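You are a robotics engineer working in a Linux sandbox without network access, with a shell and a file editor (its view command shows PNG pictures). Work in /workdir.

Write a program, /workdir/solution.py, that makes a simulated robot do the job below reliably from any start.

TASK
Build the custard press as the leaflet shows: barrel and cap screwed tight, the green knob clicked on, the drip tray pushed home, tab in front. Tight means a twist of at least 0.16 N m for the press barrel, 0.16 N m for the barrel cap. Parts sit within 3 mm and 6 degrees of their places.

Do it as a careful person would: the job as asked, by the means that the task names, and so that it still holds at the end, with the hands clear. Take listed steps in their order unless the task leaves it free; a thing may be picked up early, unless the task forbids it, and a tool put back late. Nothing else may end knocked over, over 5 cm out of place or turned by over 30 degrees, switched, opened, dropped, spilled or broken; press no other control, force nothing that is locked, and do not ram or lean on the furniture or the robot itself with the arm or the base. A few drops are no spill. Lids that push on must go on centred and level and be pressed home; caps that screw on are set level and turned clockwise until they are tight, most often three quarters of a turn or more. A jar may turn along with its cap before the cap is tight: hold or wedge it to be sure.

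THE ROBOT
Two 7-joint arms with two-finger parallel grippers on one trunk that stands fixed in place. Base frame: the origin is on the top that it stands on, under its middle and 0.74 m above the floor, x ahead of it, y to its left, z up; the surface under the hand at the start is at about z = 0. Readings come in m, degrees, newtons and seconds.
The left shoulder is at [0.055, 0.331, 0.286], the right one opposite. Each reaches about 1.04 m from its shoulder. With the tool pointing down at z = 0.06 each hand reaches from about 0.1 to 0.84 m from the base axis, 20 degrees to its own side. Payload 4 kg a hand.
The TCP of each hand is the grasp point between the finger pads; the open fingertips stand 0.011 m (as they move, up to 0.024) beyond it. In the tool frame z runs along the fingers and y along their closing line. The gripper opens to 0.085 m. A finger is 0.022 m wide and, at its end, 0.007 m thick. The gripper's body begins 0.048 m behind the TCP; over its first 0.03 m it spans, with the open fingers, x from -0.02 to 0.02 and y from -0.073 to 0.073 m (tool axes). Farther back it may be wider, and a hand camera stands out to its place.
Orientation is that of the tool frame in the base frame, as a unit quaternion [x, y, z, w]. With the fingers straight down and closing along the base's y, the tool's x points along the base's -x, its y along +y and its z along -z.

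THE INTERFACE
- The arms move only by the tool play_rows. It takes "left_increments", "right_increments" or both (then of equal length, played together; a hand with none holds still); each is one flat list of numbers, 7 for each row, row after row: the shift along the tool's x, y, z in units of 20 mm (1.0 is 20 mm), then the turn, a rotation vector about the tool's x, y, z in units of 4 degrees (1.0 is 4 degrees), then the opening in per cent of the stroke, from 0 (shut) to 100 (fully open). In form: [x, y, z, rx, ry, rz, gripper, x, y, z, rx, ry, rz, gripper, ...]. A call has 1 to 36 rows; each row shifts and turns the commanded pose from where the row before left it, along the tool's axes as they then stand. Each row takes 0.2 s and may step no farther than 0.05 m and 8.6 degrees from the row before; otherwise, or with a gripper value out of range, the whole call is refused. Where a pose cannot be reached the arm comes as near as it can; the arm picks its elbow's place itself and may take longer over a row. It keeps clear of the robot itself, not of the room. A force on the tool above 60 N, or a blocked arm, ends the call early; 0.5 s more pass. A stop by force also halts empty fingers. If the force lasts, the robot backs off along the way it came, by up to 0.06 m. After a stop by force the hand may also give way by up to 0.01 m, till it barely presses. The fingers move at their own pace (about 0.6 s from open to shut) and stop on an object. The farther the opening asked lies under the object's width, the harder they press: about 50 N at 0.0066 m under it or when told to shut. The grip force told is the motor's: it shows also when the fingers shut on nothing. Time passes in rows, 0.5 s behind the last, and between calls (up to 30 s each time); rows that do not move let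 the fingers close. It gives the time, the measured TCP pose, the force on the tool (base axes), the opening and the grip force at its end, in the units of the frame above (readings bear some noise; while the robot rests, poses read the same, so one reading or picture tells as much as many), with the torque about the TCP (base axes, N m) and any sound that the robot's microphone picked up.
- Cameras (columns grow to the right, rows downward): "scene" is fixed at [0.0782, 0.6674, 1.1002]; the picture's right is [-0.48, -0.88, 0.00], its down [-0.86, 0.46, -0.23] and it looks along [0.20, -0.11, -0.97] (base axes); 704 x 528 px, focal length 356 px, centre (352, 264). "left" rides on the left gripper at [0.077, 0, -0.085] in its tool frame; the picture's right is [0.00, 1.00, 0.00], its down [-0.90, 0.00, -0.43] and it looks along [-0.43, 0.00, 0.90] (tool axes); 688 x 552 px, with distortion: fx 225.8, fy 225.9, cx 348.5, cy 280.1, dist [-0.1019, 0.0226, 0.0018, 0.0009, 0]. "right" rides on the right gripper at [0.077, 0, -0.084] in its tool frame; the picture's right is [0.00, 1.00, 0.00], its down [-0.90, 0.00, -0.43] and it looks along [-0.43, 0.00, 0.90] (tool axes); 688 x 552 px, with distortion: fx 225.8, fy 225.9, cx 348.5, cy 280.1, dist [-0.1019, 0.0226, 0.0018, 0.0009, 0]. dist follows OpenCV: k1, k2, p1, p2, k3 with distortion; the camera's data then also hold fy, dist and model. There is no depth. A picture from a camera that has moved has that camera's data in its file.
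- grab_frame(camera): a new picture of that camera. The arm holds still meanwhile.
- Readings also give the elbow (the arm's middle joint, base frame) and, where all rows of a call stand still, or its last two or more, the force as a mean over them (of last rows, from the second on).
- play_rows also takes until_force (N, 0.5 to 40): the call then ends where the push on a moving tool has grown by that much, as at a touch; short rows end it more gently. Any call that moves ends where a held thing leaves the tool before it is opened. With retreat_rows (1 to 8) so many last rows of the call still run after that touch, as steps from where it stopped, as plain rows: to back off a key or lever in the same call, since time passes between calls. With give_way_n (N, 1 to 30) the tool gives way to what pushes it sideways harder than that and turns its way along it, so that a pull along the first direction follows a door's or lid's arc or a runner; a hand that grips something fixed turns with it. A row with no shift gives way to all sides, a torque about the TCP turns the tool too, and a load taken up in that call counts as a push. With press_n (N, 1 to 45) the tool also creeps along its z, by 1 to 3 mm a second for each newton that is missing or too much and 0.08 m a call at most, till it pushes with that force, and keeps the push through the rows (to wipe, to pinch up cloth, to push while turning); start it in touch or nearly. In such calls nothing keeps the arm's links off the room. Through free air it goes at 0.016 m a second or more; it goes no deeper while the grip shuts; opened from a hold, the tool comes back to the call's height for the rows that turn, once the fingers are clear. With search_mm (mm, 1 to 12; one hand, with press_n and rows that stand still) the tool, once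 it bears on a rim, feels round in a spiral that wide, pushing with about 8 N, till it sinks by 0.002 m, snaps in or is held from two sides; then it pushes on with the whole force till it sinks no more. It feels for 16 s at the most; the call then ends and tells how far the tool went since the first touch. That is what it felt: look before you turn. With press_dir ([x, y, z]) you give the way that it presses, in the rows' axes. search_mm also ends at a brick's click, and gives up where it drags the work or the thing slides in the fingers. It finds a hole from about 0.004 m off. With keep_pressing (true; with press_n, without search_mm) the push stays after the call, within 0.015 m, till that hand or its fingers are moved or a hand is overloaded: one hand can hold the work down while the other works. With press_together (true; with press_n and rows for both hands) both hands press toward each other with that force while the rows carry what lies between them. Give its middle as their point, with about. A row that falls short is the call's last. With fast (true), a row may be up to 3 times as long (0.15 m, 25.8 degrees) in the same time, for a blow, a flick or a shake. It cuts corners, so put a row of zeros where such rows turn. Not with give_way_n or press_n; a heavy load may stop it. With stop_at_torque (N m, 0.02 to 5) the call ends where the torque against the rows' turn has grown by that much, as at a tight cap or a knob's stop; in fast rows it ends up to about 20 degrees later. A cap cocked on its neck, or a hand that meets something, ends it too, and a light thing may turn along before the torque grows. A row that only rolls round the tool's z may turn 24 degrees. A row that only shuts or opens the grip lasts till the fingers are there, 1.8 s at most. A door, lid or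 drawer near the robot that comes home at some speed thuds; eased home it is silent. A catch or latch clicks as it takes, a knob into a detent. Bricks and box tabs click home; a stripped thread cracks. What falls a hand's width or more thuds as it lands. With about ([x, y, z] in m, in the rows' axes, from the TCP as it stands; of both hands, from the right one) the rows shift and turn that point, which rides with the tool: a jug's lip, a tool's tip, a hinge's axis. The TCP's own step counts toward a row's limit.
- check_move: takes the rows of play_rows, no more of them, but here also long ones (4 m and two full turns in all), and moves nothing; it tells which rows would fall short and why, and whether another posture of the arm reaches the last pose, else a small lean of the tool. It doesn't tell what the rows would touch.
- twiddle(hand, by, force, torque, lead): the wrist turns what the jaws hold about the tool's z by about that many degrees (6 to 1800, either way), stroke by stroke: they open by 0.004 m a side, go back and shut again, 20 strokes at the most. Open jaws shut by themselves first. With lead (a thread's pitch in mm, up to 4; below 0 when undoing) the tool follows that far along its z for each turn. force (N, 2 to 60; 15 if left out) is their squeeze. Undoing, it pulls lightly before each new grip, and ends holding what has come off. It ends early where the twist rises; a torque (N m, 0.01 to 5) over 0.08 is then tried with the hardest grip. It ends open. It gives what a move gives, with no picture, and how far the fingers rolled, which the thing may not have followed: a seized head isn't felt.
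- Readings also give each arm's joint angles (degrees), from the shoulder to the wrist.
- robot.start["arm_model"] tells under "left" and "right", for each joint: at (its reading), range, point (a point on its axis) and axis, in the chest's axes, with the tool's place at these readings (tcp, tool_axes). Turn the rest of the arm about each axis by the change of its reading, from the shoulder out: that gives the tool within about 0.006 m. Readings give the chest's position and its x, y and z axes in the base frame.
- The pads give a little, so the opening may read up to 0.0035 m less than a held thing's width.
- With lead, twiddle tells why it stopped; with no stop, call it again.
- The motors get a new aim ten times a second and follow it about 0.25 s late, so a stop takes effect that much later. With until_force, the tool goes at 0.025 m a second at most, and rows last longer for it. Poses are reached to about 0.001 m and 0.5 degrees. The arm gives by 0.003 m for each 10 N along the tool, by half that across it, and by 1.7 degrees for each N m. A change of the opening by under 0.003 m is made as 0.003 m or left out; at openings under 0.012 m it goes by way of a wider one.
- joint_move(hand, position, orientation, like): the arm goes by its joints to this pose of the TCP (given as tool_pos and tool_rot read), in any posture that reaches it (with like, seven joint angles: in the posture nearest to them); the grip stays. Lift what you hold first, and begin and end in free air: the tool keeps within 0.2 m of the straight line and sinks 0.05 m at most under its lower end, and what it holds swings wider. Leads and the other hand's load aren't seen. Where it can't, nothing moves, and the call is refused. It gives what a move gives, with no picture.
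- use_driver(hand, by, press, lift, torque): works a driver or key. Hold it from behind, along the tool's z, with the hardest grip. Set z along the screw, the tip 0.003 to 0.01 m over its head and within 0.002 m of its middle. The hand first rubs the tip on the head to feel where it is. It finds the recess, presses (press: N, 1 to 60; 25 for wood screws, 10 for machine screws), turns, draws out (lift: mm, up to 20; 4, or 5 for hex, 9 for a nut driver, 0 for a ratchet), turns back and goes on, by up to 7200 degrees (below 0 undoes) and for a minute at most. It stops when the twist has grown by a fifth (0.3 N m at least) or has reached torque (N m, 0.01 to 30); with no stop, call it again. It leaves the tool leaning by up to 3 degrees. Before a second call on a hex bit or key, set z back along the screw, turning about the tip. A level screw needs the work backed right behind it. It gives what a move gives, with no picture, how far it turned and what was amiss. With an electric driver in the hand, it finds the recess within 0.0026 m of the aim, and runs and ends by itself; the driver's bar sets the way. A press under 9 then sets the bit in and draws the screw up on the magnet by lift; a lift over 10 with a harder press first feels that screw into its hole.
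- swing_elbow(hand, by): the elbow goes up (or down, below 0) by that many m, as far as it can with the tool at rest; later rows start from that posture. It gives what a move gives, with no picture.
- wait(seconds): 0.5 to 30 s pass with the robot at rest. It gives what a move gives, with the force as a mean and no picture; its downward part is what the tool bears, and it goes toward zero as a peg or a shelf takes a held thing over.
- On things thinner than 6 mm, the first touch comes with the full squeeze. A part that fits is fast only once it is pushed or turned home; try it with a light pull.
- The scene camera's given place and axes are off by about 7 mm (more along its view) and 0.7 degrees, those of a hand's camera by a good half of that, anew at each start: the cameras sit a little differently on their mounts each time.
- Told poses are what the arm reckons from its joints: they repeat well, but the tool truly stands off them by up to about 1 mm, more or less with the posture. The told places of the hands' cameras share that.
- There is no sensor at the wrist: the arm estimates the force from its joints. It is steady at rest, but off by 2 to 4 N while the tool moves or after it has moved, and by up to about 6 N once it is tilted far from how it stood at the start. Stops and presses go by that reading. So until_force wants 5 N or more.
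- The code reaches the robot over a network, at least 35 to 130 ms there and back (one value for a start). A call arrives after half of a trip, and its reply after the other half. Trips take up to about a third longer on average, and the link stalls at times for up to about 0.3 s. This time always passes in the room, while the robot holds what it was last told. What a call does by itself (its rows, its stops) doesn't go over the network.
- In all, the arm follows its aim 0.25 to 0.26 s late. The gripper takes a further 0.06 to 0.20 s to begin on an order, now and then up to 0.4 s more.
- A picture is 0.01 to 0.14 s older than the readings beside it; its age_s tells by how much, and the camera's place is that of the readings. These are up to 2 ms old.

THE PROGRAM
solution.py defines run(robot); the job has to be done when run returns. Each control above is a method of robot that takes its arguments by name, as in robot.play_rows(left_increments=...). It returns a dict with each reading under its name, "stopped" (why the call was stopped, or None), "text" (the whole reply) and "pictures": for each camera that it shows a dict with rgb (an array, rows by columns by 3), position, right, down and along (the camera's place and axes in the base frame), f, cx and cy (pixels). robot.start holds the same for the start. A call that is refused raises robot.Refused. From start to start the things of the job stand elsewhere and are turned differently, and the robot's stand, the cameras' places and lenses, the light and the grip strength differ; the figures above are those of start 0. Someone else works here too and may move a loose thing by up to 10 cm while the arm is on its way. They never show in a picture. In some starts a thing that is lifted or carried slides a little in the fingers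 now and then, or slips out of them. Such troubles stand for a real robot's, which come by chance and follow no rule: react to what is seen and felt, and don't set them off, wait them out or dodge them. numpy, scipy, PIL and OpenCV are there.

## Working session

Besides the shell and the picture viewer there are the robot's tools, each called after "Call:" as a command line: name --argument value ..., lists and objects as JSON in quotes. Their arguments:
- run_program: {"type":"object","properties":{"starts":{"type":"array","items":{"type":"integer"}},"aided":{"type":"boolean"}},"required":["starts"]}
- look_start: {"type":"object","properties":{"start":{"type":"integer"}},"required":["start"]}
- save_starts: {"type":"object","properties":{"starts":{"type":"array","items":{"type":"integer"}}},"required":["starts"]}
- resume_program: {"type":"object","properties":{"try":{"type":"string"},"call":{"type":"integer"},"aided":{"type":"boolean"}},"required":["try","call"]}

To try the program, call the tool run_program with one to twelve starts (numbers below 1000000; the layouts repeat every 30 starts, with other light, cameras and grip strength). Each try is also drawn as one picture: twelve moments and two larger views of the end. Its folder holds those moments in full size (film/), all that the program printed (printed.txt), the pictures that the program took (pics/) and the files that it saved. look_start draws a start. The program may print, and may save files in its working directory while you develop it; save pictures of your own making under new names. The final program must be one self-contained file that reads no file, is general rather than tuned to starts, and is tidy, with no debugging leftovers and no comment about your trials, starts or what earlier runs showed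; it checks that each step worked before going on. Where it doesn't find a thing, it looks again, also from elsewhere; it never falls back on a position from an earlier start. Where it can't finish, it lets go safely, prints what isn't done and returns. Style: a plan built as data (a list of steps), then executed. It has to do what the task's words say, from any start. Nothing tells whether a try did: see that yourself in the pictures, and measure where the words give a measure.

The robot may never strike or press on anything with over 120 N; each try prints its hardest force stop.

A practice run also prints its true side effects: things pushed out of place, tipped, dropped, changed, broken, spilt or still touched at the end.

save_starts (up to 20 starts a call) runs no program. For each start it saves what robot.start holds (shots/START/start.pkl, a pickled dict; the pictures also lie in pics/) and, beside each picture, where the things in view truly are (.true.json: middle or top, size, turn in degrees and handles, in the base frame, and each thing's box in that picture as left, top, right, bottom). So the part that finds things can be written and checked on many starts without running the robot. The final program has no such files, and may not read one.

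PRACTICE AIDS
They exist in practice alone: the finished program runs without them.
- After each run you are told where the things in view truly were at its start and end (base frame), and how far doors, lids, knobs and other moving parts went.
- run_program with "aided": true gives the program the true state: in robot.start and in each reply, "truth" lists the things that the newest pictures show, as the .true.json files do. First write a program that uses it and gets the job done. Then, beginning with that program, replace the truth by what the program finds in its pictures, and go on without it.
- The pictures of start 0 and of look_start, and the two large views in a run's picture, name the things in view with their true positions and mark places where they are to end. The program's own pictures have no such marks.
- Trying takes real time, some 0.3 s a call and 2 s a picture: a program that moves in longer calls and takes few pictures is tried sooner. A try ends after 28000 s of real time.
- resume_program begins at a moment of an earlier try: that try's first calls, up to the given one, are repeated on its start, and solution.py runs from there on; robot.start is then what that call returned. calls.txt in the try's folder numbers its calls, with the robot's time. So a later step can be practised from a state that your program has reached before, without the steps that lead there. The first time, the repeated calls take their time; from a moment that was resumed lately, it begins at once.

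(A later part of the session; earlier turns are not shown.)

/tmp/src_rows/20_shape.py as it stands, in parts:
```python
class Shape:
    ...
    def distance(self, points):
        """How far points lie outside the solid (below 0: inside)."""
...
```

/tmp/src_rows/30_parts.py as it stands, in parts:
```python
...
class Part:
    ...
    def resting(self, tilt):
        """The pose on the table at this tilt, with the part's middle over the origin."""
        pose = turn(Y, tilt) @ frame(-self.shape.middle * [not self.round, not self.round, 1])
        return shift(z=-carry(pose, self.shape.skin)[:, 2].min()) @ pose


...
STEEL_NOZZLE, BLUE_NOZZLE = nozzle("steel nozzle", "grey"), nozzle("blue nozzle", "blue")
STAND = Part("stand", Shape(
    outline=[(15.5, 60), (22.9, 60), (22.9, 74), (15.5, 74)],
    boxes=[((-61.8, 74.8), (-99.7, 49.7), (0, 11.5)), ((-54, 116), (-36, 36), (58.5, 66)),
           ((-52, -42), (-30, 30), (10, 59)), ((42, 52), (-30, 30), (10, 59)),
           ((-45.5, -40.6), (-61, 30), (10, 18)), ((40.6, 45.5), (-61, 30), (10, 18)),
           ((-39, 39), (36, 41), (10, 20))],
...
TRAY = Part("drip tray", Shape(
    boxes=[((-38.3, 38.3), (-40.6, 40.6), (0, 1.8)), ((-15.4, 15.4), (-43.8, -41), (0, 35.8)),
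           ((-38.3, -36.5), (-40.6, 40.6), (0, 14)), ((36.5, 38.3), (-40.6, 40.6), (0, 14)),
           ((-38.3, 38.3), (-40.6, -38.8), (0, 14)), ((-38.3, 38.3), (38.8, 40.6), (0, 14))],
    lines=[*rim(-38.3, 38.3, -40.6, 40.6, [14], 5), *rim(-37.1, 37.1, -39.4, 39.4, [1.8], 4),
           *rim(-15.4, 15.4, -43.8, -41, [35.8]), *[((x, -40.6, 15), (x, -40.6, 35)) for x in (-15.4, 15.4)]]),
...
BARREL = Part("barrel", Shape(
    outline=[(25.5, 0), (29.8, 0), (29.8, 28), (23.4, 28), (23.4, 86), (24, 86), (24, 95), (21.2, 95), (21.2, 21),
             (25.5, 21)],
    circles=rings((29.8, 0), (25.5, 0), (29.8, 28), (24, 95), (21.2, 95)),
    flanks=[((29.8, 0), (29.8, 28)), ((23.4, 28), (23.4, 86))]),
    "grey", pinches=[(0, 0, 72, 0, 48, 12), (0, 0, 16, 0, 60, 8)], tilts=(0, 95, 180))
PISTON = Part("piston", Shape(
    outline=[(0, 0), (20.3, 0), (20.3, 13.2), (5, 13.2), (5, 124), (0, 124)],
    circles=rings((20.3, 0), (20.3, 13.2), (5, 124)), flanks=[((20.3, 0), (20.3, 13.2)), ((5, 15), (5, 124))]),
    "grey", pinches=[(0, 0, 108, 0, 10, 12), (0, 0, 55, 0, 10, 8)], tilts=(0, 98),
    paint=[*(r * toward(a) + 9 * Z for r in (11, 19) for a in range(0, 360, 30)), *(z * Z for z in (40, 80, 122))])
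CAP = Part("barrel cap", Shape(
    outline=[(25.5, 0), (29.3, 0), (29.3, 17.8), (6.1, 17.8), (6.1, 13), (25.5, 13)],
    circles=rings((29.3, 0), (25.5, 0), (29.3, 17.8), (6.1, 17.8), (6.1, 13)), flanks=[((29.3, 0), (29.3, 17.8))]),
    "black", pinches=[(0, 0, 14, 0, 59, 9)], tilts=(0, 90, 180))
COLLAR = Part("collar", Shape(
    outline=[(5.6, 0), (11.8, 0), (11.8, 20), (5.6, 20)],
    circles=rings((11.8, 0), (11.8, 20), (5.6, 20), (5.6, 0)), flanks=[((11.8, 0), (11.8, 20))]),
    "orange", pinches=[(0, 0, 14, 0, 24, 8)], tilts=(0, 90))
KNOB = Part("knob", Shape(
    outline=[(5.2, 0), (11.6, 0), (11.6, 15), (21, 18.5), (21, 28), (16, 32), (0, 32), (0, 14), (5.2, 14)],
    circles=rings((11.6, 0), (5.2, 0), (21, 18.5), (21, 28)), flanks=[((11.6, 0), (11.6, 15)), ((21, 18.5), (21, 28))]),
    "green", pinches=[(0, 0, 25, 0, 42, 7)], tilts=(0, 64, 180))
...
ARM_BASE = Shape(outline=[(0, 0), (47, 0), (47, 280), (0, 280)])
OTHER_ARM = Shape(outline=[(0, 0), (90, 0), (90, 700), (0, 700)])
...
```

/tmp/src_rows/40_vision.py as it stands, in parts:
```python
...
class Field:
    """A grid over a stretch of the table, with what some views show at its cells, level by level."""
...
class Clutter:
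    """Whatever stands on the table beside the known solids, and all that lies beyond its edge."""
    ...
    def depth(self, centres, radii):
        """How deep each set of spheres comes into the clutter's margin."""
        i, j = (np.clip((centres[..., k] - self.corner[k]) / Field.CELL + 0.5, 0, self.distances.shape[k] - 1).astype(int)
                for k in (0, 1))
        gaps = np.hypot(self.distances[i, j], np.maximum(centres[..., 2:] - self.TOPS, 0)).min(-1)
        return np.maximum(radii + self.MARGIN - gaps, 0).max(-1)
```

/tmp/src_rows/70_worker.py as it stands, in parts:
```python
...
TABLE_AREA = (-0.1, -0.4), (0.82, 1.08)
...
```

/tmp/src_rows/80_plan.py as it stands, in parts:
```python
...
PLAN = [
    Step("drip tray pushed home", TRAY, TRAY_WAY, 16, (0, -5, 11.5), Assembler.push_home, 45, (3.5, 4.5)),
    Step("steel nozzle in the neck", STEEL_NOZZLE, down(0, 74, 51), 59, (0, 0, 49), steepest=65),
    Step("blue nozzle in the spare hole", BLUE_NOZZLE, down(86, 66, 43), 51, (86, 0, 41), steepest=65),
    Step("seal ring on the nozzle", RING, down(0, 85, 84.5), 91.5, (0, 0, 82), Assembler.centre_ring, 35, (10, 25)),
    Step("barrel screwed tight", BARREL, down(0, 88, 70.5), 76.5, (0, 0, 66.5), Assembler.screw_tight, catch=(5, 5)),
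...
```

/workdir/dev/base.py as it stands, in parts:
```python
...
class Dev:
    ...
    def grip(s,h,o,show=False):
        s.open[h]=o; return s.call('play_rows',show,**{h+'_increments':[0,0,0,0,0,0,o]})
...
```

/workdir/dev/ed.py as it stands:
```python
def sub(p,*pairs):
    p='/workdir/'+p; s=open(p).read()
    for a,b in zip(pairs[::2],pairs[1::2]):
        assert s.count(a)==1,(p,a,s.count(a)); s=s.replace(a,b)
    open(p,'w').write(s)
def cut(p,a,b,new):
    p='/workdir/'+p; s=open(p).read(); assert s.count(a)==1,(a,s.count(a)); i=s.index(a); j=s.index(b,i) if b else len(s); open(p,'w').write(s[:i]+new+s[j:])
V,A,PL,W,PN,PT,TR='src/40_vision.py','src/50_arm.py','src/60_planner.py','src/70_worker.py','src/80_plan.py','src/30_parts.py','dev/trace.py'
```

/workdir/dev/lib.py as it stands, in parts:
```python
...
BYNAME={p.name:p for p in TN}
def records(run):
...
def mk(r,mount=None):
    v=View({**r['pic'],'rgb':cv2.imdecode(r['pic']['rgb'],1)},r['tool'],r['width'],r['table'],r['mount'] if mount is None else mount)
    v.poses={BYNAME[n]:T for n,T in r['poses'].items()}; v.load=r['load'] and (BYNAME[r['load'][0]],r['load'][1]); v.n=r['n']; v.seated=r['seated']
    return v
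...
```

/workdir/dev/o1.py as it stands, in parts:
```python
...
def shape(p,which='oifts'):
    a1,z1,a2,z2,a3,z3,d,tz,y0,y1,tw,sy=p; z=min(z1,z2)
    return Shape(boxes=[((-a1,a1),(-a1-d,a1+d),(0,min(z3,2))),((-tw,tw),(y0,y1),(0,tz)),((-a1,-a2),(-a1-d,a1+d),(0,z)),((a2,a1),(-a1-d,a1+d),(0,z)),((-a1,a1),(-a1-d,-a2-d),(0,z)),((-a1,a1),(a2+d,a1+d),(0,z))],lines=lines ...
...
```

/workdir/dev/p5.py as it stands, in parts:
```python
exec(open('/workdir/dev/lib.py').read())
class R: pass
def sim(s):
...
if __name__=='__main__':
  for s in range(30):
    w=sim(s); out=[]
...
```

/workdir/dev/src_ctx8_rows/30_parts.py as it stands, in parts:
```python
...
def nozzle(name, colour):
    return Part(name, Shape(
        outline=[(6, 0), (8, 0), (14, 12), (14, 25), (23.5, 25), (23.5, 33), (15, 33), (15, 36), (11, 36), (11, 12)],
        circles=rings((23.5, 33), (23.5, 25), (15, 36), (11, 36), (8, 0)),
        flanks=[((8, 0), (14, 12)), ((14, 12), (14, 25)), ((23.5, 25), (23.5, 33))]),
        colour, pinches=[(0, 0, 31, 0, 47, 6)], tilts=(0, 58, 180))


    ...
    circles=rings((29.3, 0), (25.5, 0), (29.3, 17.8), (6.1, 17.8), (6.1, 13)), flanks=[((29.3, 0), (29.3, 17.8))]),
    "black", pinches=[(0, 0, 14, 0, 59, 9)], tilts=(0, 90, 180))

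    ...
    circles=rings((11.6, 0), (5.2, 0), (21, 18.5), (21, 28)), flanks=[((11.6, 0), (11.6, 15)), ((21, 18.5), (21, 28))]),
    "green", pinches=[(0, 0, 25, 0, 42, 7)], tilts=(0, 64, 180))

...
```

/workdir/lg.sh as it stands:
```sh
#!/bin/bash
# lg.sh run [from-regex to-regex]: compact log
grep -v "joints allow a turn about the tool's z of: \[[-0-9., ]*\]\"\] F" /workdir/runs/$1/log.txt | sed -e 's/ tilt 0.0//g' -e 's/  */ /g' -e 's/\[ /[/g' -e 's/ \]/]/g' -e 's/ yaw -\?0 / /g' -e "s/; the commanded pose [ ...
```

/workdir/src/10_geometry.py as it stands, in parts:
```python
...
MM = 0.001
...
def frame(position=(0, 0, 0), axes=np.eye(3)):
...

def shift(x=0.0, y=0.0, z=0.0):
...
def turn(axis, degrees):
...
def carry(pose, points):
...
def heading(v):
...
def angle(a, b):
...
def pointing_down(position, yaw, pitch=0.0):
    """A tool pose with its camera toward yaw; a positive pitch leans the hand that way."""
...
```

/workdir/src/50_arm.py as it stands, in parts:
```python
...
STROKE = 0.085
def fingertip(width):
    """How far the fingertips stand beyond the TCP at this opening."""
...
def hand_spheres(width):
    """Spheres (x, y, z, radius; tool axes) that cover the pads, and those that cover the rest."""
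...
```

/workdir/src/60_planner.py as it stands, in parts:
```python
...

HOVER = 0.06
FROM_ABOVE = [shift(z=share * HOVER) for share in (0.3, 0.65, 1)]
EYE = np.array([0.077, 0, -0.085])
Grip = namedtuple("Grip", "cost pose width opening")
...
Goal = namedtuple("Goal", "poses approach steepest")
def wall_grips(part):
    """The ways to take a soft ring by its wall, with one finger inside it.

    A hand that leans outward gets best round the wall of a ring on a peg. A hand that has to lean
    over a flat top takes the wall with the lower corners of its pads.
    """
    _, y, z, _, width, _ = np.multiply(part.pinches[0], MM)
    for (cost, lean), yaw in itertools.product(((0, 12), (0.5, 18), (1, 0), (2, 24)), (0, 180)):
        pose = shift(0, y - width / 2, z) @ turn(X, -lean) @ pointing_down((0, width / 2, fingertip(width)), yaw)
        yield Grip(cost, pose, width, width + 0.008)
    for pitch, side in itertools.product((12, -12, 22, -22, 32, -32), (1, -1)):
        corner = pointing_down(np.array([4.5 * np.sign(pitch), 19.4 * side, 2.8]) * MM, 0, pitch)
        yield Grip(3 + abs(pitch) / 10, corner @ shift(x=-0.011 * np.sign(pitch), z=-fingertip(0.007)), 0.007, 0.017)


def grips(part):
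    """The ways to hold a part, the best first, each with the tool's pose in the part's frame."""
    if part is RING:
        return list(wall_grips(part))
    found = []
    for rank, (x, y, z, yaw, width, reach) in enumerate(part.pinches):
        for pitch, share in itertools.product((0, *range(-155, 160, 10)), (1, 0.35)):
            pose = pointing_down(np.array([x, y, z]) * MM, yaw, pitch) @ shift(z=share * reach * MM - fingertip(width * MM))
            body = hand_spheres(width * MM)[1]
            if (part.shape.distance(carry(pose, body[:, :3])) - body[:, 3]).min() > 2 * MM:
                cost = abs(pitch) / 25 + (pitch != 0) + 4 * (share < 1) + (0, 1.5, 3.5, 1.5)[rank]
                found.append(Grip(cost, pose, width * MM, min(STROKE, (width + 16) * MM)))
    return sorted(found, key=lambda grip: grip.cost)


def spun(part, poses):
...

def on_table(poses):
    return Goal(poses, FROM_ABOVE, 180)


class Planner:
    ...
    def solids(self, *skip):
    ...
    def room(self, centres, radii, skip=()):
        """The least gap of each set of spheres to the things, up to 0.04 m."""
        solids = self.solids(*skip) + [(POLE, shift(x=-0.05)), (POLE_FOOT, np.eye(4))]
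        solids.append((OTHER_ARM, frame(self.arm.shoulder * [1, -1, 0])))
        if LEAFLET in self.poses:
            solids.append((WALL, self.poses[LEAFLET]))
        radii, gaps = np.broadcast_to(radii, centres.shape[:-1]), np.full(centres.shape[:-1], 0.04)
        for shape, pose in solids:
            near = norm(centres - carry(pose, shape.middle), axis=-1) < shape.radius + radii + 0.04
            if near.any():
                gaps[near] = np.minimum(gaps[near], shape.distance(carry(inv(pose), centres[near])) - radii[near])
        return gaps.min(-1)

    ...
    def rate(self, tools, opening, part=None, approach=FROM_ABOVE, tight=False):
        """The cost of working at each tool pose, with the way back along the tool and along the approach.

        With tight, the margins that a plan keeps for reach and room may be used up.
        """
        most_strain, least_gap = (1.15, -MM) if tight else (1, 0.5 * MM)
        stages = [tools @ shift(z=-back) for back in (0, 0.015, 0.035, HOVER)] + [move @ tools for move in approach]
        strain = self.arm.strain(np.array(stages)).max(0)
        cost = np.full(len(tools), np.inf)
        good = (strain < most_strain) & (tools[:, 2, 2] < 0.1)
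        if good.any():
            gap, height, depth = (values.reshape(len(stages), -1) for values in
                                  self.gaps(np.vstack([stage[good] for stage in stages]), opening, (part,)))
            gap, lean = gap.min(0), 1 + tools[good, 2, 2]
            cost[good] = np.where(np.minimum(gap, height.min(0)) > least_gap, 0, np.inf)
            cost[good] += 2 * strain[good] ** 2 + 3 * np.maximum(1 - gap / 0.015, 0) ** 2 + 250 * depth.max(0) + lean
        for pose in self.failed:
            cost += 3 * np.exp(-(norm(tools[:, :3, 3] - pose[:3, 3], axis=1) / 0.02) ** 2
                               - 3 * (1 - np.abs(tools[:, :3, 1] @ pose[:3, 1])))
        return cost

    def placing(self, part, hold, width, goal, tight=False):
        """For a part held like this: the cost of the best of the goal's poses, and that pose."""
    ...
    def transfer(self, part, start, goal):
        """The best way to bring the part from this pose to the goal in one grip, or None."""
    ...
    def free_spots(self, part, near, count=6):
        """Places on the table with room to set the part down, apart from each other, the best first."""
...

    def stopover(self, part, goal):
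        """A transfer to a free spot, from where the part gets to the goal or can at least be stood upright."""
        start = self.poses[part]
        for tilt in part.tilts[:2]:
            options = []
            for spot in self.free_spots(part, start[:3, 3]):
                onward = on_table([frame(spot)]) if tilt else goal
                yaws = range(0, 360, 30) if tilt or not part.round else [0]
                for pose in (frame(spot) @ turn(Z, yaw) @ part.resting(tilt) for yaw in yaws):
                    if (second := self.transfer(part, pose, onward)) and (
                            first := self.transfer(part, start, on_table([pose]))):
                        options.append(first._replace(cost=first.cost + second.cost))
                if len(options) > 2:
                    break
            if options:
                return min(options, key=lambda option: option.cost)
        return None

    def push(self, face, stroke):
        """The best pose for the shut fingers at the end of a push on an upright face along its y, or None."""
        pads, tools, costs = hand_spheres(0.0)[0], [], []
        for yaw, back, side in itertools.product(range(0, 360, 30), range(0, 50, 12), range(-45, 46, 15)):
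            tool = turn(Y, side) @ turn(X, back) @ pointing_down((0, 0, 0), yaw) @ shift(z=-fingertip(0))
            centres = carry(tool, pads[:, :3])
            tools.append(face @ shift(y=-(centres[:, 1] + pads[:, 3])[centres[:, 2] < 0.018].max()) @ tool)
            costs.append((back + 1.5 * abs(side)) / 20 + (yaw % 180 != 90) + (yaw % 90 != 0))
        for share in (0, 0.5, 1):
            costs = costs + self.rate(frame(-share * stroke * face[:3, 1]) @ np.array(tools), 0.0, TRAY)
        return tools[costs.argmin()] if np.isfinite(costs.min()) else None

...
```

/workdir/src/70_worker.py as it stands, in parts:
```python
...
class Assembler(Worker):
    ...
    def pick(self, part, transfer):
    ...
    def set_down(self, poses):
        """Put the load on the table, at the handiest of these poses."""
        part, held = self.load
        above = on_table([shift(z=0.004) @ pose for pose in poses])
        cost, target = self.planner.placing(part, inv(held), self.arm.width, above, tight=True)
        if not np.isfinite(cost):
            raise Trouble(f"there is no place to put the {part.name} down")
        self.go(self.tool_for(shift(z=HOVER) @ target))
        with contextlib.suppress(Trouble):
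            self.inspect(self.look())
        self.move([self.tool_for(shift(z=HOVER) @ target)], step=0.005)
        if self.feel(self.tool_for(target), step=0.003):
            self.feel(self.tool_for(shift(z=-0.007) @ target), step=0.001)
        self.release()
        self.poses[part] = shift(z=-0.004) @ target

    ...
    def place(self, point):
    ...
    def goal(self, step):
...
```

```bash
cd /workdir && for f in runs/0[23]*/log.txt; do r=$(basename $(dirname $f)); grep -n -A14 "left the tool" $f | grep -E "left the tool|locate .* True" | head -4 | cut -c1-190 | sed "s/^/$r /"; done | sed -e 's/\[[0-9]* p[0-9]* [0-9]*s c[0-9]*\]//' -e 's/  */ /g' | cut -c1-200
```

```text
021_start0 133: . play_rows {} ['stopped in row 1 (left hand): the held thing left the tool; the commanded pose is now the measured one'] F [-1.7 1.4 0.6]
021_start0 145- locate seal ring -> True [426. 553.4 81.8] tilt 0.8 yaw -105
021_start0 148: . play_rows {} ['stopped in row 1 (left hand): the held thing left the tool; the commanded pose is now the measured one'] F [0.5 1. 1.9]
021_start0 149: !! pick stopped in row 1 (left hand): the held thing left the tool; the commanded pose is now the measured one
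021_start3 113: . play_rows {} ['stopped in row 1 (left hand): the held thing left the tool; the commanded pose is now the measured one'] F [0.8 2. 1.4]
021_start3 124- locate barrel -> True [308.1 319.4 0. ] tilt 0.0 yaw -0
022_start14 33: . play_rows {} ['stopped in row 1 (left hand): the held thing left the tool; the commanded pose is now the measured one'] F [-0.4 0.6 -1.4]
022_start14 34: !! set_down stopped in row 1 (left hand): the held thing left the tool; the commanded pose is now the measured one
022_start14 35: !! assemble stopped in row 1 (left hand): the held thing left the tool; the commanded pose is now the measured one
022_start14 40- locate drip tray -> True [345.6 90.7 -2.9] tilt 3.4 yaw 120
022_start7 31: . play_rows {} ['stopped in row 6 (left hand): the held thing left the tool; the commanded pose is now the measured one'] F [-1.8 -0.6 -1.8]
022_start7 32: !! pick stopped in row 6 (left hand): the held thing left the tool; the commanded pose is now the measured one
022_start7 33: !! assemble stopped in row 6 (left hand): the held thing left the tool; the commanded pose is now the measured one
022_start7 38- locate drip tray -> True [182.6 241.6 0. ] tilt 0.0 yaw -91
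023_start18 36: . play_rows {} ['stopped in row 6 (left hand): the held thing left the tool; the commanded pose is now the measured one'] F [ 0.7 -0.5 -1.2]
023_start18 37: !! insert stopped in row 6 (left hand): the held thing left the tool; the commanded pose is now the measured one
023_start18 38: !! assemble stopped in row 6 (left hand): the held thing left the tool; the commanded pose is now the measured one
023_start18 43- locate drip tray -> True [304.1 301.9 0. ] tilt 0.0 yaw -150
023_start21 31: . play_rows {} ['stopped in row 16 (left hand): the held thing left the tool; the commanded pose is now the measured one'] F [-0.2 -0.7 -0.6]
023_start21 32: !! insert stopped in row 16 (left hand): the held thing left the tool; the commanded pose is now the measured one
023_start21 33: !! assemble stopped in row 16 (left hand): the held thing left the tool; the commanded pose is now the measured one
023_start21 38- locate drip tray -> True [373.2 106.9 13. ] tilt 0.0 yaw -6
023_start7 121: . play_rows {} ['stopped in row 7 (left hand): the held thing left the tool; the commanded pose is now the measured one'] F [-0.7 -2.6 0.5]
023_start7 122: !! pick stopped in row 7 (left hand): the held thing left the tool; the commanded pose is now the measured one
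023_start7 123: !! assemble stopped in row 7 (left hand): the held thing left the tool; the commanded pose is now the measured one
023_start7 128- locate drip tray -> True [488.1 27.8 0. ] tilt 0.0 yaw -1
025_start14 42: . play_rows {} ['stopped in row 5 (left hand): the held thing left the tool; the commanded pose is now the measured one'] F [-0.4 1.4 -1.1]
025_start14 43: !! insert stopped in row 5 (left hand): the held thing left the tool; the commanded pose is now the measured one
025_start14 44: !! assemble stopped in row 5 (left hand): the held thing left the tool; the commanded pose is now the measured one
025_start14 49- locate drip tray -> True [359.8 127.2 0. ] tilt 0.0 yaw 155
025_start21 48: . play_rows {} ['stopped in row 7 (left hand): the held thing left the tool; the commanded pose is now the measured one'] F [-0.2 -1.6 -0.2]
025_start21 49: !! insert stopped in row 7 (left hand): the held thing left the tool; the commanded pose is now the measured one
025_start21 50: !! assemble stopped in row 7 (left hand): the held thing left the tool; the commanded pose is now the measured one
025_start21 56- locate drip tray -> True [390.8 148.2 12.6] tilt 11.4 yaw 7
025_start5 64: . play_rows {} ['stopped in row 1 (left hand): the held thing left the tool; the commanded pose is now the measured one'] F [ 0.2 -0.5 -1. ]
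025_start5 75- locate barrel -> True [241.8 59.2 0. ] tilt 0.0 yaw 0
025_start7 84: . play_rows {} ['stopped in row 13 (left hand): the held thing left the tool; the commanded pose is now the measured one'] F [ 1.4 -0.1 0.4]
025_start7 85: !! insert stopped in row 13 (left hand): the held thing left the tool; the commanded pose is now the measured one
025_start7 86: !! assemble stopped in row 13 (left hand): the held thing left the tool; the commanded pose is now the measured one
028_start10 53: . play_rows {} ['stopped in row 5 (left hand): the held thing left the tool; the commanded pose is now the measured one'] F [-2.7 0. -0.2]
028_start10 54: !! insert stopped in row 5 (left hand): the held thing left the tool; the commanded pose is now the measured one
028_start10 55: !! assemble stopped in row 5 (left hand): the held thing left the tool; the commanded pose is now the measured one
028_start10 60- locate steel nozzle -> True [318.5 522.6 6.8] tilt 58.0 yaw 107
028_start11 29: . play_rows {} ['stopped in row 5 (left hand): the held thing left the tool; the commanded pose is now the measured one'] F [-2.2 0. 2.1]
028_start11 30: !! pick stopped in row 5 (left hand): the held thing left the tool; the commanded pose is now the measured one
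028_start11 31: !! assemble stopped in row 5 (left hand): the held thing left the tool; the commanded pose is now the measured one
028_start11 36- locate drip tray -> True [132.1 152.2 0. ] tilt 0.0 yaw -121
028_start7 46: . play_rows {} ['stopped in row 5 (left hand): the held thing left the tool; the commanded pose is now the measured one'] F [ 0.6 -1.8 1.7]
028_start7 47: !! insert stopped in row 5 (left hand): the held thing left the tool; the commanded pose is now the measured one
028_start7 48: !! assemble stopped in row 5 (left hand): the held thing left the tool; the commanded pose is now the measured one
028_start7 54- locate drip tray -> True [390.3 52.4 0. ] tilt 0.0 yaw 149
029_start11 25: . play_rows {} ['stopped in row 3 (left hand): the held thing left the tool; the commanded pose is now the measured one'] F [-2.3 0.9 2.6]
029_start11 26: EXP trouble stopped in row 3 (left hand): the held thing left the tool; the commanded pose is now the measured one
029_start11 30- locate seal ring -> True [199.4 406. 43. ] tilt 0.0 yaw -0
029_start11 32: . play_rows {} ['stopped in row 2 (left hand): the held thing left the tool; the commanded pose is now the measured one'] F [-3.5 1. 4.3]
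030_start11 25: . play_rows {} ['stopped in row 3 (left hand): the held thing left the tool; the commanded pose is now the measured one'] F [-2.3 2.1 2.3]
030_start11 29- locate seal ring -> True [200. 405.1 43. ] tilt 0.0 yaw -0
030_start11 31: . play_rows {} ['stopped in row 3 (left hand): the held thing left the tool; the commanded pose is now the measured one'] F [-2.4 -0.3 2. ]
030_start11 42- locate seal ring -> True [196.4 406.7 43. ] tilt 0.0 yaw -0
030_start6 41: . play_rows {} ['stops so far: 1, the hardest at 63 N', 'stopped in row 1 (left hand): the held thing left the tool; the commanded pose is now the measured one'] F [-
030_start6 81: . play_rows {} ['stops so far: 2, the hardest at 66 N', 'stopped in row 1 (left hand): the held thing left the tool; the commanded pose is now the measured one'] F 
030_start6 95- locate seal ring -> True [461.4 409.4 43. ] tilt 0.0 yaw -0
030_start6 151: . play_rows {} ['stops so far: 3, the hardest at 66 N', 'stopped in row 3 (left hand): the held thing left the tool; the commanded pose is now the measured one'] F 
031_start11 32: . play_rows {} ['stopped in row 3 (left hand): the held thing left the tool; the commanded pose is now the measured one'] F [-1.7 1.5 1.9]
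031_start11 36- locate seal ring -> True [197.5 403.7 43. ] tilt 0.0 yaw 0
031_start11 41- locate seal ring -> True [199. 403.3 43. ] tilt 0.0 yaw -0
031_start11 42: . play_rows {} ['stopped in row 3 (left hand): the held thing left the tool; the commanded pose is now the measured one'] F [-2. 0.9 3.6]
031_start19 34: . play_rows {} ['stopped in row 3 (left hand): the held thing left the tool; the commanded pose is now the measured one'] F [-2.7 -0.6 0.1]
031_start19 38- locate seal ring -> True [164.9 402.5 43. ] tilt 0.0 yaw -0
031_start19 42- locate seal ring -> True [165.4 402.5 43. ] tilt 0.0 yaw 0
031_start19 88: . play_rows {} ['stops so far: 1, the hardest at 72 N', 'stopped in row 4 (left hand): the held thing left the tool; the commanded pose is now the measured one'] F [
031_start6 34: . play_rows {} ['stopped in row 3 (left hand): the held thing left the tool; the commanded pose is now the measured one'] F [-0.2 -1.2 -1.9]
031_start6 38- locate seal ring -> True [461.2 413.7 43. ] tilt 0.0 yaw -0
031_start6 42- locate seal ring -> True [461. 413.8 43. ] tilt 0.0 yaw -0
031_start6 43: . play_rows {} ['stopped in row 1 (left hand): the held thing left the tool; the commanded pose is now the measured one'] F [-0.4 -1. 0.9]
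032_start62 108: . play_rows {} ['heard: thud', 'stopped in row 12 (left hand): the held thing left the tool; the commanded pose is now the measured one'] F [0.6 0.4 1.7]
032_start62 109: !! insert stopped in row 12 (left hand): the held thing left the tool; the commanded pose is now the measured one
032_start62 110: !! assemble stopped in row 12 (left hand): the held thing left the tool; the commanded pose is now the measured one
032_start62 121- locate barrel cap -> True [670.6 105.8 0. ] tilt 0.0 yaw 0
032_start66 156: . play_rows {} ['heard: thud', 'stopped in row 7 (left hand): the held thing left the tool; the commanded pose is now the measured one'] F [-1.3 0.5 -0.9]
032_start66 157: !! insert stopped in row 7 (left hand): the held thing left the tool; the commanded pose is now the measured one
032_start66 158: !! assemble stopped in row 7 (left hand): the held thing left the tool; the commanded pose is now the measured one
032_start66 163- locate knob -> True [561.7 147.1 32. ] tilt 180.0 yaw 180
032_start72 30: . play_rows {} ['stopped in row 7 (left hand): the held thing left the tool; the commanded pose is now the measured one'] F [1.2 1.3 0.1]
032_start72 31: !! pick stopped in row 7 (left hand): the held thing left the tool; the commanded pose is now the measured one
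032_start72 32: !! assemble stopped in row 7 (left hand): the held thing left the tool; the commanded pose is now the measured one
032_start72 38- locate drip tray -> True [328.1 444.2 0. ] tilt 0.0 yaw -91
032_start73 81: . play_rows {} ['stopped in row 5 (left hand): the held thing left the tool; the commanded pose is now the measured one'] F [-2.1 -1.3 -0.2]
032_start73 82: !! insert stopped in row 5 (left hand): the held thing left the tool; the commanded pose is now the measured one
032_start73 83: !! assemble stopped in row 5 (left hand): the held thing left the tool; the commanded pose is now the measured one
032_start73 88- locate barrel -> True [157.4 67.6 0. ] tilt 0.0 yaw -0
032_start83 104: . play_rows {} ['heard: thud', 'stopped in row 6 (left hand): the held thing left the tool; the commanded pose is now the measured one'] F [-0.2 0.3 -0.3]
032_start83 105: !! insert stopped in row 6 (left hand): the held thing left the tool; the commanded pose is now the measured one
032_start83 106: !! assemble stopped in row 6 (left hand): the held thing left the tool; the commanded pose is now the measured one
032_start83 116- locate piston -> True [200.6 167.5 22.2] tilt 98.0 yaw 83
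```

```bash
cd /workdir && ./lg.sh 032_start79 | grep -n -B8 -A12 "robot's body" | cut -c1-260 | head -60; ./lg.sh 032_start83 | sed -n '/left the tool/,$p' | head -40
```

```text
47-[88 p31 184s] sightings steel nozzle -> 0.45 [110.3 139.3 6.8] tilt 58.0 yaw 123 | 0.16 [10.2 384.5 0.]
48-[88 p31 184s] locate steel nozzle -> True [110.3 139.3 6.8] tilt 58.0 yaw 123
49-[88 p31 184s] pick steel nozzle
50-[90 p31 200s] . swing_elbow {'hand': 'left', 'by': 0.4} ['left hand out of reach, approached as far as the arm can: row 1'] F [0.6 -1. 0.5]
51-[92 p32 201s] confirm steel nozzle -> True q 0.59 moved [-1.1 -0.5]
52-[100 p34 210s] grasp steel nozzle -> cost 11.9 lean 33/55 w 46.8 held [-25.7 -0.2 36.8]
53-[102 p35 212s] inspect -> q 0.87 took [-0. -0. 0.] p-0.0 at [242.7 -0.3 37.3] tilt 58.0 ERR [-0.1 -0.1 -1.] tilt 58
54-[102 p35 212s] set_down 
55:[103 p35 216s] . play_rows {} ["left hand out of reach, approached as far as the arm can: row 14 (row 14: the arm would meet the robot's body; short by 0.024 m and 7.0 degrees)"] F [-1.1 -3.5 0.1]
56-[103 p35 216s] !! set_down the arm fell short
57-[103 p35 216s] !! assemble the arm fell short
58-[103 p35 216s] recover 
59-[104 p35 218s] set_down 
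60-[106 p36 222s] inspect -> q 0.90 took [-0. 0. -0.] p-0.0 at [242.7 0.6 70.4] tilt 57.8 ERR [-0. -0.5 -0.3] tilt 58
61-[109 p36 230s] . play_rows {'until_force': 6} ["stopped in row 7: FORCE's line, as far along as the tool got"] F [-0.1 -2. 1.8]
62-[111 p36 233s] assemble steel nozzle
63-[111 p36 233s] find steel nozzle
64-[116 p38 249s] sightings steel nozzle -> 0.43 [112. 140.8 6.8] tilt 58.0 yaw 105 | 0.10 [107.7 161.9 36.] tilt 180.0 yaw 180
65-[116 p38 249s] locate steel nozzle -> True [112. 140.8 6.8] tilt 58.0 yaw 105
66-[116 p38 249s] pick steel nozzle
67-[118 p39 261s] confirm steel nozzle -> True q 0.46 moved [-0.4 0.]
[250 p78 540s] . play_rows {} ['heard: thud', 'stopped in row 6: the held thing left the tool'] F [-0.2 0.3 -0.3]
[250 p78 540s] !! insert stopped in row 6: the held thing left the tool
[250 p78 540s] !! assemble stopped in row 6: the held thing left the tool
[250 p78 540s] recover 
[255 p78 554s] assemble piston
[255 p78 554s] find piston
[259 p80 559s] sightings piston -> 0.21 [453.6 -18.8 22.2] tilt 98.0 yaw -54 | 0.20 [366.6 168. 13.]
[259 p80 559s] locate piston -> False 
[259 p80 559s] refresh 
[259 p80 559s] survey 
[279 p90 595s] sightings piston -> 0.49 [204.6 168.3 22.2] tilt 98.0 yaw 81 | 0.17 [199.7 151.4 22.2] tilt 98.0 yaw -98
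[283 p92 609s] sightings piston -> 0.35 [200.6 167.5 22.2] tilt 98.0 yaw 83 | 0.14 [199.5 151.4 22.2] tilt 98.0 yaw -96
[283 p92 609s] locate piston -> True [200.6 167.5 22.2] tilt 98.0 yaw 83
[283 p92 609s] pick piston
[285 p93 619s] confirm piston -> True q 0.34 moved [0.5 -0.6]
[288 p94 623s] confirm piston -> True q 0.37 moved [0.2 0.]
[293 p95 627s] grasp piston -> cost 8.6 lean 13/85 w 9.9 held [-55. -0.2 21.3]
[295 p96 629s] inspect -> q 0.67 0.68 took [-0. -0.1 -0.] p-0.0 at [197.6 -192.7 51.7] tilt 97.8 ERR [2.5 0. -0.9] tilt 98
[295 p96 629s] set_down 
[296 p96 637s] . play_rows {} ['left hand out of reach, approached as far as the arm can: row 26 (row 26: joint 4 at its end (1 is at the shoulder); short by 0.032 m and 0.0 degrees)'] F [-1. 0.2 1.]
[296 p96 637s] !! set_down the arm fell short
[296 p96 637s] !! assemble the arm fell short
[296 p96 637s] recover 
[296 p96 637s] set_down 
[298 p96 646s] . swing_elbow {'hand': 'left', 'by': 0.4} ['left hand out of reach, approached as far as the arm can: row 1'] F [0.6 0.6 -1.5]
[300 p97 646s] inspect -> q 0.78 took [-0. -0. 0.] p-0.0 at [198. -192.7 85.9] tilt 97.9 ERR [1.8 -0.6 -0.8] tilt 98
[303 p97 654s] . play_rows {'until_force': 6} ["stopped in row 8: FORCE's line, as far along as the tool got"] F [-1.3 0. 0.8]
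[305 p97 657s] assemble piston
[305 p97 657s] find piston
[310 p99 671s] sightings piston -> 0.59 [204.3 168.1 22.2] tilt 98.0 yaw 82 | 0.15 [203.2 153.2 22.2] tilt 98.0 yaw -89
[310 p99 671s] locate piston -> True [204.3 168.1 22.2] tilt 98.0 yaw 82
[310 p99 671s] pick piston
[312 p100 681s] confirm piston -> True q 0.63 moved [0.1 -1.6]
[315 p101 686s] confirm piston -> True q 0.55 moved [-0.2 -0.9]
[320 p102 690s] grasp piston -> cost 8.6 lean 16/85 w 9.9 held [-55.4 -0.2 21.8]
[322 p103 692s] inspect -> q 0.76 took [0. -0. 0.] p-0.0 at [195.8 -190. 52.3] tilt 98.0 ERR [2.4 0.2 -1.2] tilt 98
[322 p103 692s] set_down 
[323 p103 700s] . play_rows {} ['left hand out of reach, approached as far as the arm can: row 26 (row 26: joint 4 at its end (1 is at the shoulder); short by 0.024 m and 0.0 degrees)'] F [-0.1 1.5 1.7]
[323 p103 700s] !! set_down the arm fell short
[323 p103 700s] !! assemble the arm fell short
```

```bash
cd /workdir && mkdir -p dev/src_ctx9_a && cp src/*.py dev/src_ctx9_a/ && cat > /tmp/e.py <<'E'
exec(open('/workdir/dev/ed.py').read())
sub(PT,'pinches=[(0, 0, 31, 0, 47, 6)], tilts=(0, 58, 180)','pinches=[(0, 0, 31, 0, 47, 6), (0, 0, 13, 0, 28, 3)], tilts=(0, 58, 180)',
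 'pinches=[(0, 0, 14, 0, 59, 9)]','pinches=[(0, 0, 14, 0, 59, 9), (0, 0, 5, 0, 59, 5)]',
 'pinches=[(0, 0, 25, 0, 42, 7)]','pinches=[(0, 0, 25, 0, 42, 7), (0, 0, 3, 0, 23, 4)]')
cut(PL,'    found = []\n    for rank','    return sorted(found','''    found = []
    for rank, (x, y, z, yaw, width, reach) in enumerate(part.pinches):
        for pitch, share in itertools.product((0, *range(-175, 180, 10)), (1, 0.35)):
            pose = pointing_down(np.array([x, y, z]) * MM, yaw, pitch)
            pose = pose @ shift(z=share * reach * MM - fingertip(width * MM))
            pads, body = ((part.shape.distance(carry(pose, spheres[:, :3])) - spheres[:, 3]).min()
                          for spheres in hand_spheres(width * MM))
            if pads > -MM and body > 2 * MM:
                cost = (pitch != 0) + 4 * (share < 1) + (0, 1.5, 3.5, 1.5)[rank]
                found.append(Grip(cost, pose, width * MM, min(STROKE, (width + 16) * MM)))
''')
sub(PL,'((0, 12), (0.5, 18), (1, 0), (2, 24))','((0, 12), (0.3, 18), (1.4, 0), (1.5, 24))',
 'Grip(3 + abs(pitch) / 10,','Grip(3 + abs(pitch) / 20,',
 '''            gap, lean = gap.min(0), 1 + tools[good, 2, 2]
''','''            gap, lean = gap.min(0), angle(tools[good, :3, 2], -Z) / 90
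''','''250 * depth.max(0) + lean
''','''250 * depth.max(0)
            cost[good] += 3 * lean ** 1.3
''',
 'costs.append((back + 1.5 * abs(side)) / 20 + (yaw','costs.append(abs(side) / 40 + (yaw',
 '''def on_table(poses):
    return Goal(poses, FROM_ABOVE, 180)
''','''def on_table(poses):
    """The goal of bringing a part to just above one of these poses."""
    return Goal([shift(z=LEEWAY) @ pose for pose in poses], FROM_ABOVE, 180)
''','HOVER = 0.06\n','HOVER, LEEWAY = 0.06, 0.004\n',
 '''        solids.append((OTHER_ARM, frame(self.arm.shoulder * [1, -1, 0])))
''','''        solids += [(ARM_BASE, frame(self.arm.shoulder * [1, 1, 0])), (OTHER_ARM, frame(self.arm.shoulder * [1, -1, 0]))]
''')
cut(PL,'    def stopover(','    def push(','''    def stopover(self, part, goal):
        """A transfer to a free spot, from where the part gets to the goal or can at least be turned more upright."""
        start = self.poses[part]
        for nearer, tilt in zip((None, *part.tilts), part.tilts):
            options = []
            for spot in self.free_spots(part, start[:3, 3]):
                onward = on_table(resting_at(spot, part, nearer)) if tilt else goal
                for pose in resting_at(spot, part, tilt):
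                    if (first := self.transfer(part, start, on_table([pose]))) and (
                            second := self.transfer(part, pose, onward)):
                        options.append(first._replace(cost=first.cost + second.cost, target=pose))
                if len(options) > 2:
                    break
            if options:
                return min(options, key=lambda option: option.cost)
        return None

''')
sub(PL,'def on_table(poses):','''def resting_at(spot, part, tilt):
    """The poses in which the part can rest on the spot at this tilt, as far as they differ."""
    yaws = range(0, 360, 30) if tilt % 180 or not part.round else [0]
    return [frame(spot) @ turn(Z, yaw) @ part.resting(tilt) for yaw in yaws]


def on_table(poses):''')
sub(W,'''        above = on_table([shift(z=0.004) @ pose for pose in poses])
        cost, target = self.planner.placing(part, inv(held), self.arm.width, above, tight=True)
''','''        cost, target = self.planner.placing(part, inv(held), self.arm.width, on_table(poses), tight=True)
''','self.poses[part] = shift(z=-0.004) @ target','self.poses[part] = shift(z=-LEEWAY) @ target')
E
python /tmp/e.py; cat > dev/p8.py <<'E'
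exec(open('/workdir/dev/p5.py').read().split("if __name__")[0])
for p in (STEEL_NOZZLE,TRAY,BARREL,PISTON,CAP,COLLAR,KNOB):
    G=grips(p); d={}
    for g in G: d.setdefault((round(g.cost-(angle(g.pose[:3,2],-Z)>1),1),round(g.width*1000),round(heading(g.pose[:3,1]))),[]).append(round(angle(g.pose[:3,2],-Z)*(np.sign(g.pose[0,2]+g.pose[1,2]) or 1)))
    print(p.name,len(G))
    for k,v in d.items(): print('   ',k,min(v),max(v),len(v))
E
python dev/p8.py
```

```text
steel nozzle 114
    (np.int64(0), 47, -90) -175 175 37
    (np.float64(1.5), 28, -90) -175 175 20
    (np.int64(4), 47, -90) -175 175 37
    (np.float64(5.5), 28, -90) -175 175 20
drip tray 164
    (np.int64(0), 31, 0) -75 145 24
    (np.float64(1.5), 4, -90) -75 75 17
    (np.float64(1.5), 4, 90) -75 75 17
    (np.float64(3.5), 31, 180) -75 145 24
    (np.int64(4), 31, 0) -75 145 24
    (np.float64(5.5), 4, -90) -75 75 17
    (np.float64(5.5), 4, 90) -75 75 17
    (np.float64(7.5), 31, 180) -75 145 24
barrel 116
    (np.int64(0), 48, -90) -135 135 29
    (np.float64(1.5), 60, -90) -175 175 28
    (np.int64(4), 48, -90) -135 135 29
    (np.float64(5.5), 60, -90) -175 175 30
piston 104
    (np.int64(0), 10, -90) -145 135 30
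    (np.float64(1.5), 10, -90) -125 125 22
    (np.int64(4), 10, -90) -145 135 30
    (np.float64(5.5), 10, -90) -125 125 22
barrel cap 148
    (np.int64(0), 59, -90) -175 175 37
    (np.float64(1.5), 59, -90) -175 175 37
    (np.int64(4), 59, -90) -175 175 37
    (np.float64(5.5), 59, -90) -175 175 37
collar 74
    (np.int64(0), 24, -90) -175 175 37
    (np.int64(4), 24, -90) -175 175 37
knob 118
    (np.int64(0), 42, -90) -175 175 37
    (np.float64(1.5), 23, -90) -175 175 22
    (np.int64(4), 42, -90) -175 175 37
    (np.float64(5.5), 23, -90) -175 175 22
```

```bash
cd /workdir && nproc && free -g | head -2 && cat > dev/p9.py <<'E'
exec(open('/workdir/dev/p5.py').read().split("if __name__")[0])
def scene(run):
    s=int(run.split('start')[1]); w=sim(s%30); R=records(run); w.poses.clear()
    w.poses.update({BYNAME[n]:T for n,T in R[15]['poses'].items()})
    V=[mk(r,R[15]['mount']) for r in R[:10]]
    w.planner.clutter=Clutter(Field(V,*TABLE_AREA),w.solids()); return w
def chain(w,st):
    out=[]; part=st.part
    for _ in range(4):
        t=time.time(); direct=w.planner.transfer(part,w.poses[part],w.goal(st))
        so=None if direct and direct.cost<9 else w.planner.stopover(part,w.goal(st))
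        if direct and not (so and so.cost+3<direct.cost): return True,out+['direct %.1f l%.0f/%.0f'%(direct.cost,angle(direct.pick[:3,2],-Z),angle(direct.grip.pose[:3,2],-Z))]
        if not so: return False,out+['NONE %.0fs'%(time.time()-t)]
        out.append('to t%.0f c%.1f l%.0f w%.0f %.0fs'%(angle(so.target[:3,2],Z),so.cost,angle(so.pick[:3,2],-Z),so.grip.width*1000,time.time()-t)); w.poses[part]=so.target
    return False,out
if __name__=='__main__':
  for run in sys.argv[1:]:
    rng=np.random.default_rng(int(run.split('start')[1])); w0=scene(run); base=dict(w0.poses)
    for k,tilt in ((8,180),(8,64),(6,180),(6,90),(1,180),(4,180),(4,95),(5,98),(7,90)):
        st=PLAN[k]; w=w0; w.poses.clear(); w.poses.update(base)
        for s2 in PLAN[:k]: w.poses[s2.part]=w.place(s2.seat)
        for _ in range(200):
            p=(base[st.part]if rng.random()<0.5 else base[STAND])[:3,3]*[1,1,0]+np.r_[rng.normal(0,0.08,2),0]
            T=frame(p)@turn(Z,rng.uniform(0,360))@st.part.resting(tilt); pts=carry(T,st.part.shape.skin)[None]
            if w.planner.room(pts,0.0,(st.part,))[0]>0.002 and w.planner.clutter.depth(pts,np.zeros(pts.shape[1]))[0]<0.004: break
        w.poses[st.part]=T; ok,out=chain(w,st)
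        print(run,st.part.name,tilt,(p*1000).round(),'gap %.0f'%(1000*w.planner.room(pts,0.0,(st.part,))[0]),'OK' if ok else 'FAIL',' | '.join(out),flush=True)
E
(timeout 550 python dev/p9.py 032_start66 032_start83 > /tmp/a.txt 2>&1 & timeout 550 python dev/p9.py 032_start71 032_start62 > /tmp/b.txt 2>&1; wait); cat /tmp/a.txt /tmp/b.txt
```

```text
2
               total        used        free      shared  buff/cache   available
Mem:               3           0           3           0           0           3
032_start66 knob 180 [445.  90.   0.] gap 40 OK to t64 c10.4 l55 w23 39s | direct 2.7 l49/15
032_start66 knob 64 [586. 237.   0.] gap 40 OK direct 3.4 l41/25
032_start66 barrel cap 180 [482. 204.   0.] gap 20 OK to t90 c10.0 l35 w59 37s | direct 8.8 l67/25
032_start66 barrel cap 90 [481. 270.   0.] gap 38 OK to t0 c5.8 l46 w59 5s | direct 0.3 l0/0
032_start66 steel nozzle 180 [367. 213.   0.] gap 14 FAIL NONE 107s
032_start66 barrel 180 [117.  29.   0.] gap 35 OK to t95 c8.3 l45 w48 23s | to t0 c4.5 l22 w48 2s | direct 0.0 l0/0
032_start66 barrel 95 [223. -31.   0.] gap 40 OK to t0 c4.9 l28 w48 2s | direct 0.0 l0/0
032_start66 piston 98 [511. 151.   0.] gap 4 OK to t0 c6.8 l33 w10 2s | direct 0.0 l0/0
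032_start66 collar 90 [417. 181.   0.] gap 40 OK to t0 c12.3 l45 w24 6s | direct 1.5 l0/0
032_start83 knob 180 [550. 378.   0.] gap 35 OK to t64 c11.2 l55 w23 44s | direct 3.3 l41/25
032_start83 knob 64 [678. 399.   0.] gap 40 OK direct 6.4 l40/25
032_start83 barrel cap 180 [499. 347.   0.] gap 13 OK to t90 c10.4 l45 w59 34s | to t0 c5.1 l48 w59 2s | direct 0.4 l0/0
032_start83 barrel cap 90 [646. 376.   0.] gap 11 OK to t0 c6.0 l48 w59 4s | direct 0.4 l0/0
032_start83 steel nozzle 180 [229. 380.   0.] gap 40 OK to t58 c17.8 l55 w28 62s | direct 3.6 l33/25
032_start83 barrel 180 [  3. 252.   0.] gap 20 OK to t95 c8.9 l45 w48 20s | to t0 c4.5 l22 w48 3s | direct 0.0 l0/0
032_start83 barrel 95 [ 60. 129.   0.] gap 28 OK to t0 c6.3 l28 w48 3s | direct 0.1 l0/0
032_start83 piston 98 [205.  89.   0.] gap 40 OK to t98 c9.7 l7 w10 27s | to t0 c6.9 l33 w10 4s | direct 0.0 l0/0
032_start83 collar 90 [316. 262.   0.] gap 40 OK to t0 c10.8 l45 w24 8s | direct 1.5 l0/0
032_start71 knob 180 [406. 493.   0.] gap 40 OK to t64 c10.5 l55 w23 37s | direct 2.6 l39/25
032_start71 knob 64 [406. 530.   0.] gap 40 OK direct 2.7 l40/25
032_start71 barrel cap 180 [472. 426.   0.] gap 29 OK to t90 c10.1 l45 w59 34s | to t0 c4.7 l48 w59 4s | direct 0.3 l0/0
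032_start71 barrel cap 90 [361. 258.   0.] gap 14 OK to t90 c5.7 l11 w59 38s | to t0 c4.7 l48 w59 4s | direct 0.3 l0/0
032_start71 steel nozzle 180 [496. 142.   0.] gap 10 OK to t180 c11.9 l5 w47 118s | to t58 c10.6 l55 w28 42s | direct 4.1 l3/55
032_start71 barrel 180 [194. 106.   0.] gap 40 OK to t95 c9.7 l45 w48 26s | to t0 c5.1 l22 w48 3s | direct 0.5 l0/0
032_start71 barrel 95 [252.  19.   0.] gap 24 OK to t0 c6.5 l44 w60 9s | direct 0.0 l0/0
032_start71 piston 98 [ 370. -134.    0.] gap 40 OK to t0 c6.1 l33 w10 3s | direct 0.0 l0/0
032_start71 collar 90 [288. 407.   0.] gap 40 FAIL NONE 84s
032_start62 knob 180 [217. 169.   0.] gap 32 OK to t64 c11.9 l55 w23 35s | direct 2.6 l40/25
032_start62 knob 64 [170. 111.   0.] gap 40 OK direct 3.9 l41/25
032_start62 barrel cap 180 [271. 454.   0.] gap 40 OK to t90 c10.3 l45 w59 27s | to t0 c5.1 l48 w59 4s | direct 0.4 l0/0
032_start62 barrel cap 90 [525. 164.   0.] gap 11 OK to t0 c10.0 l52 w59 5s | direct 0.3 l0/0
```

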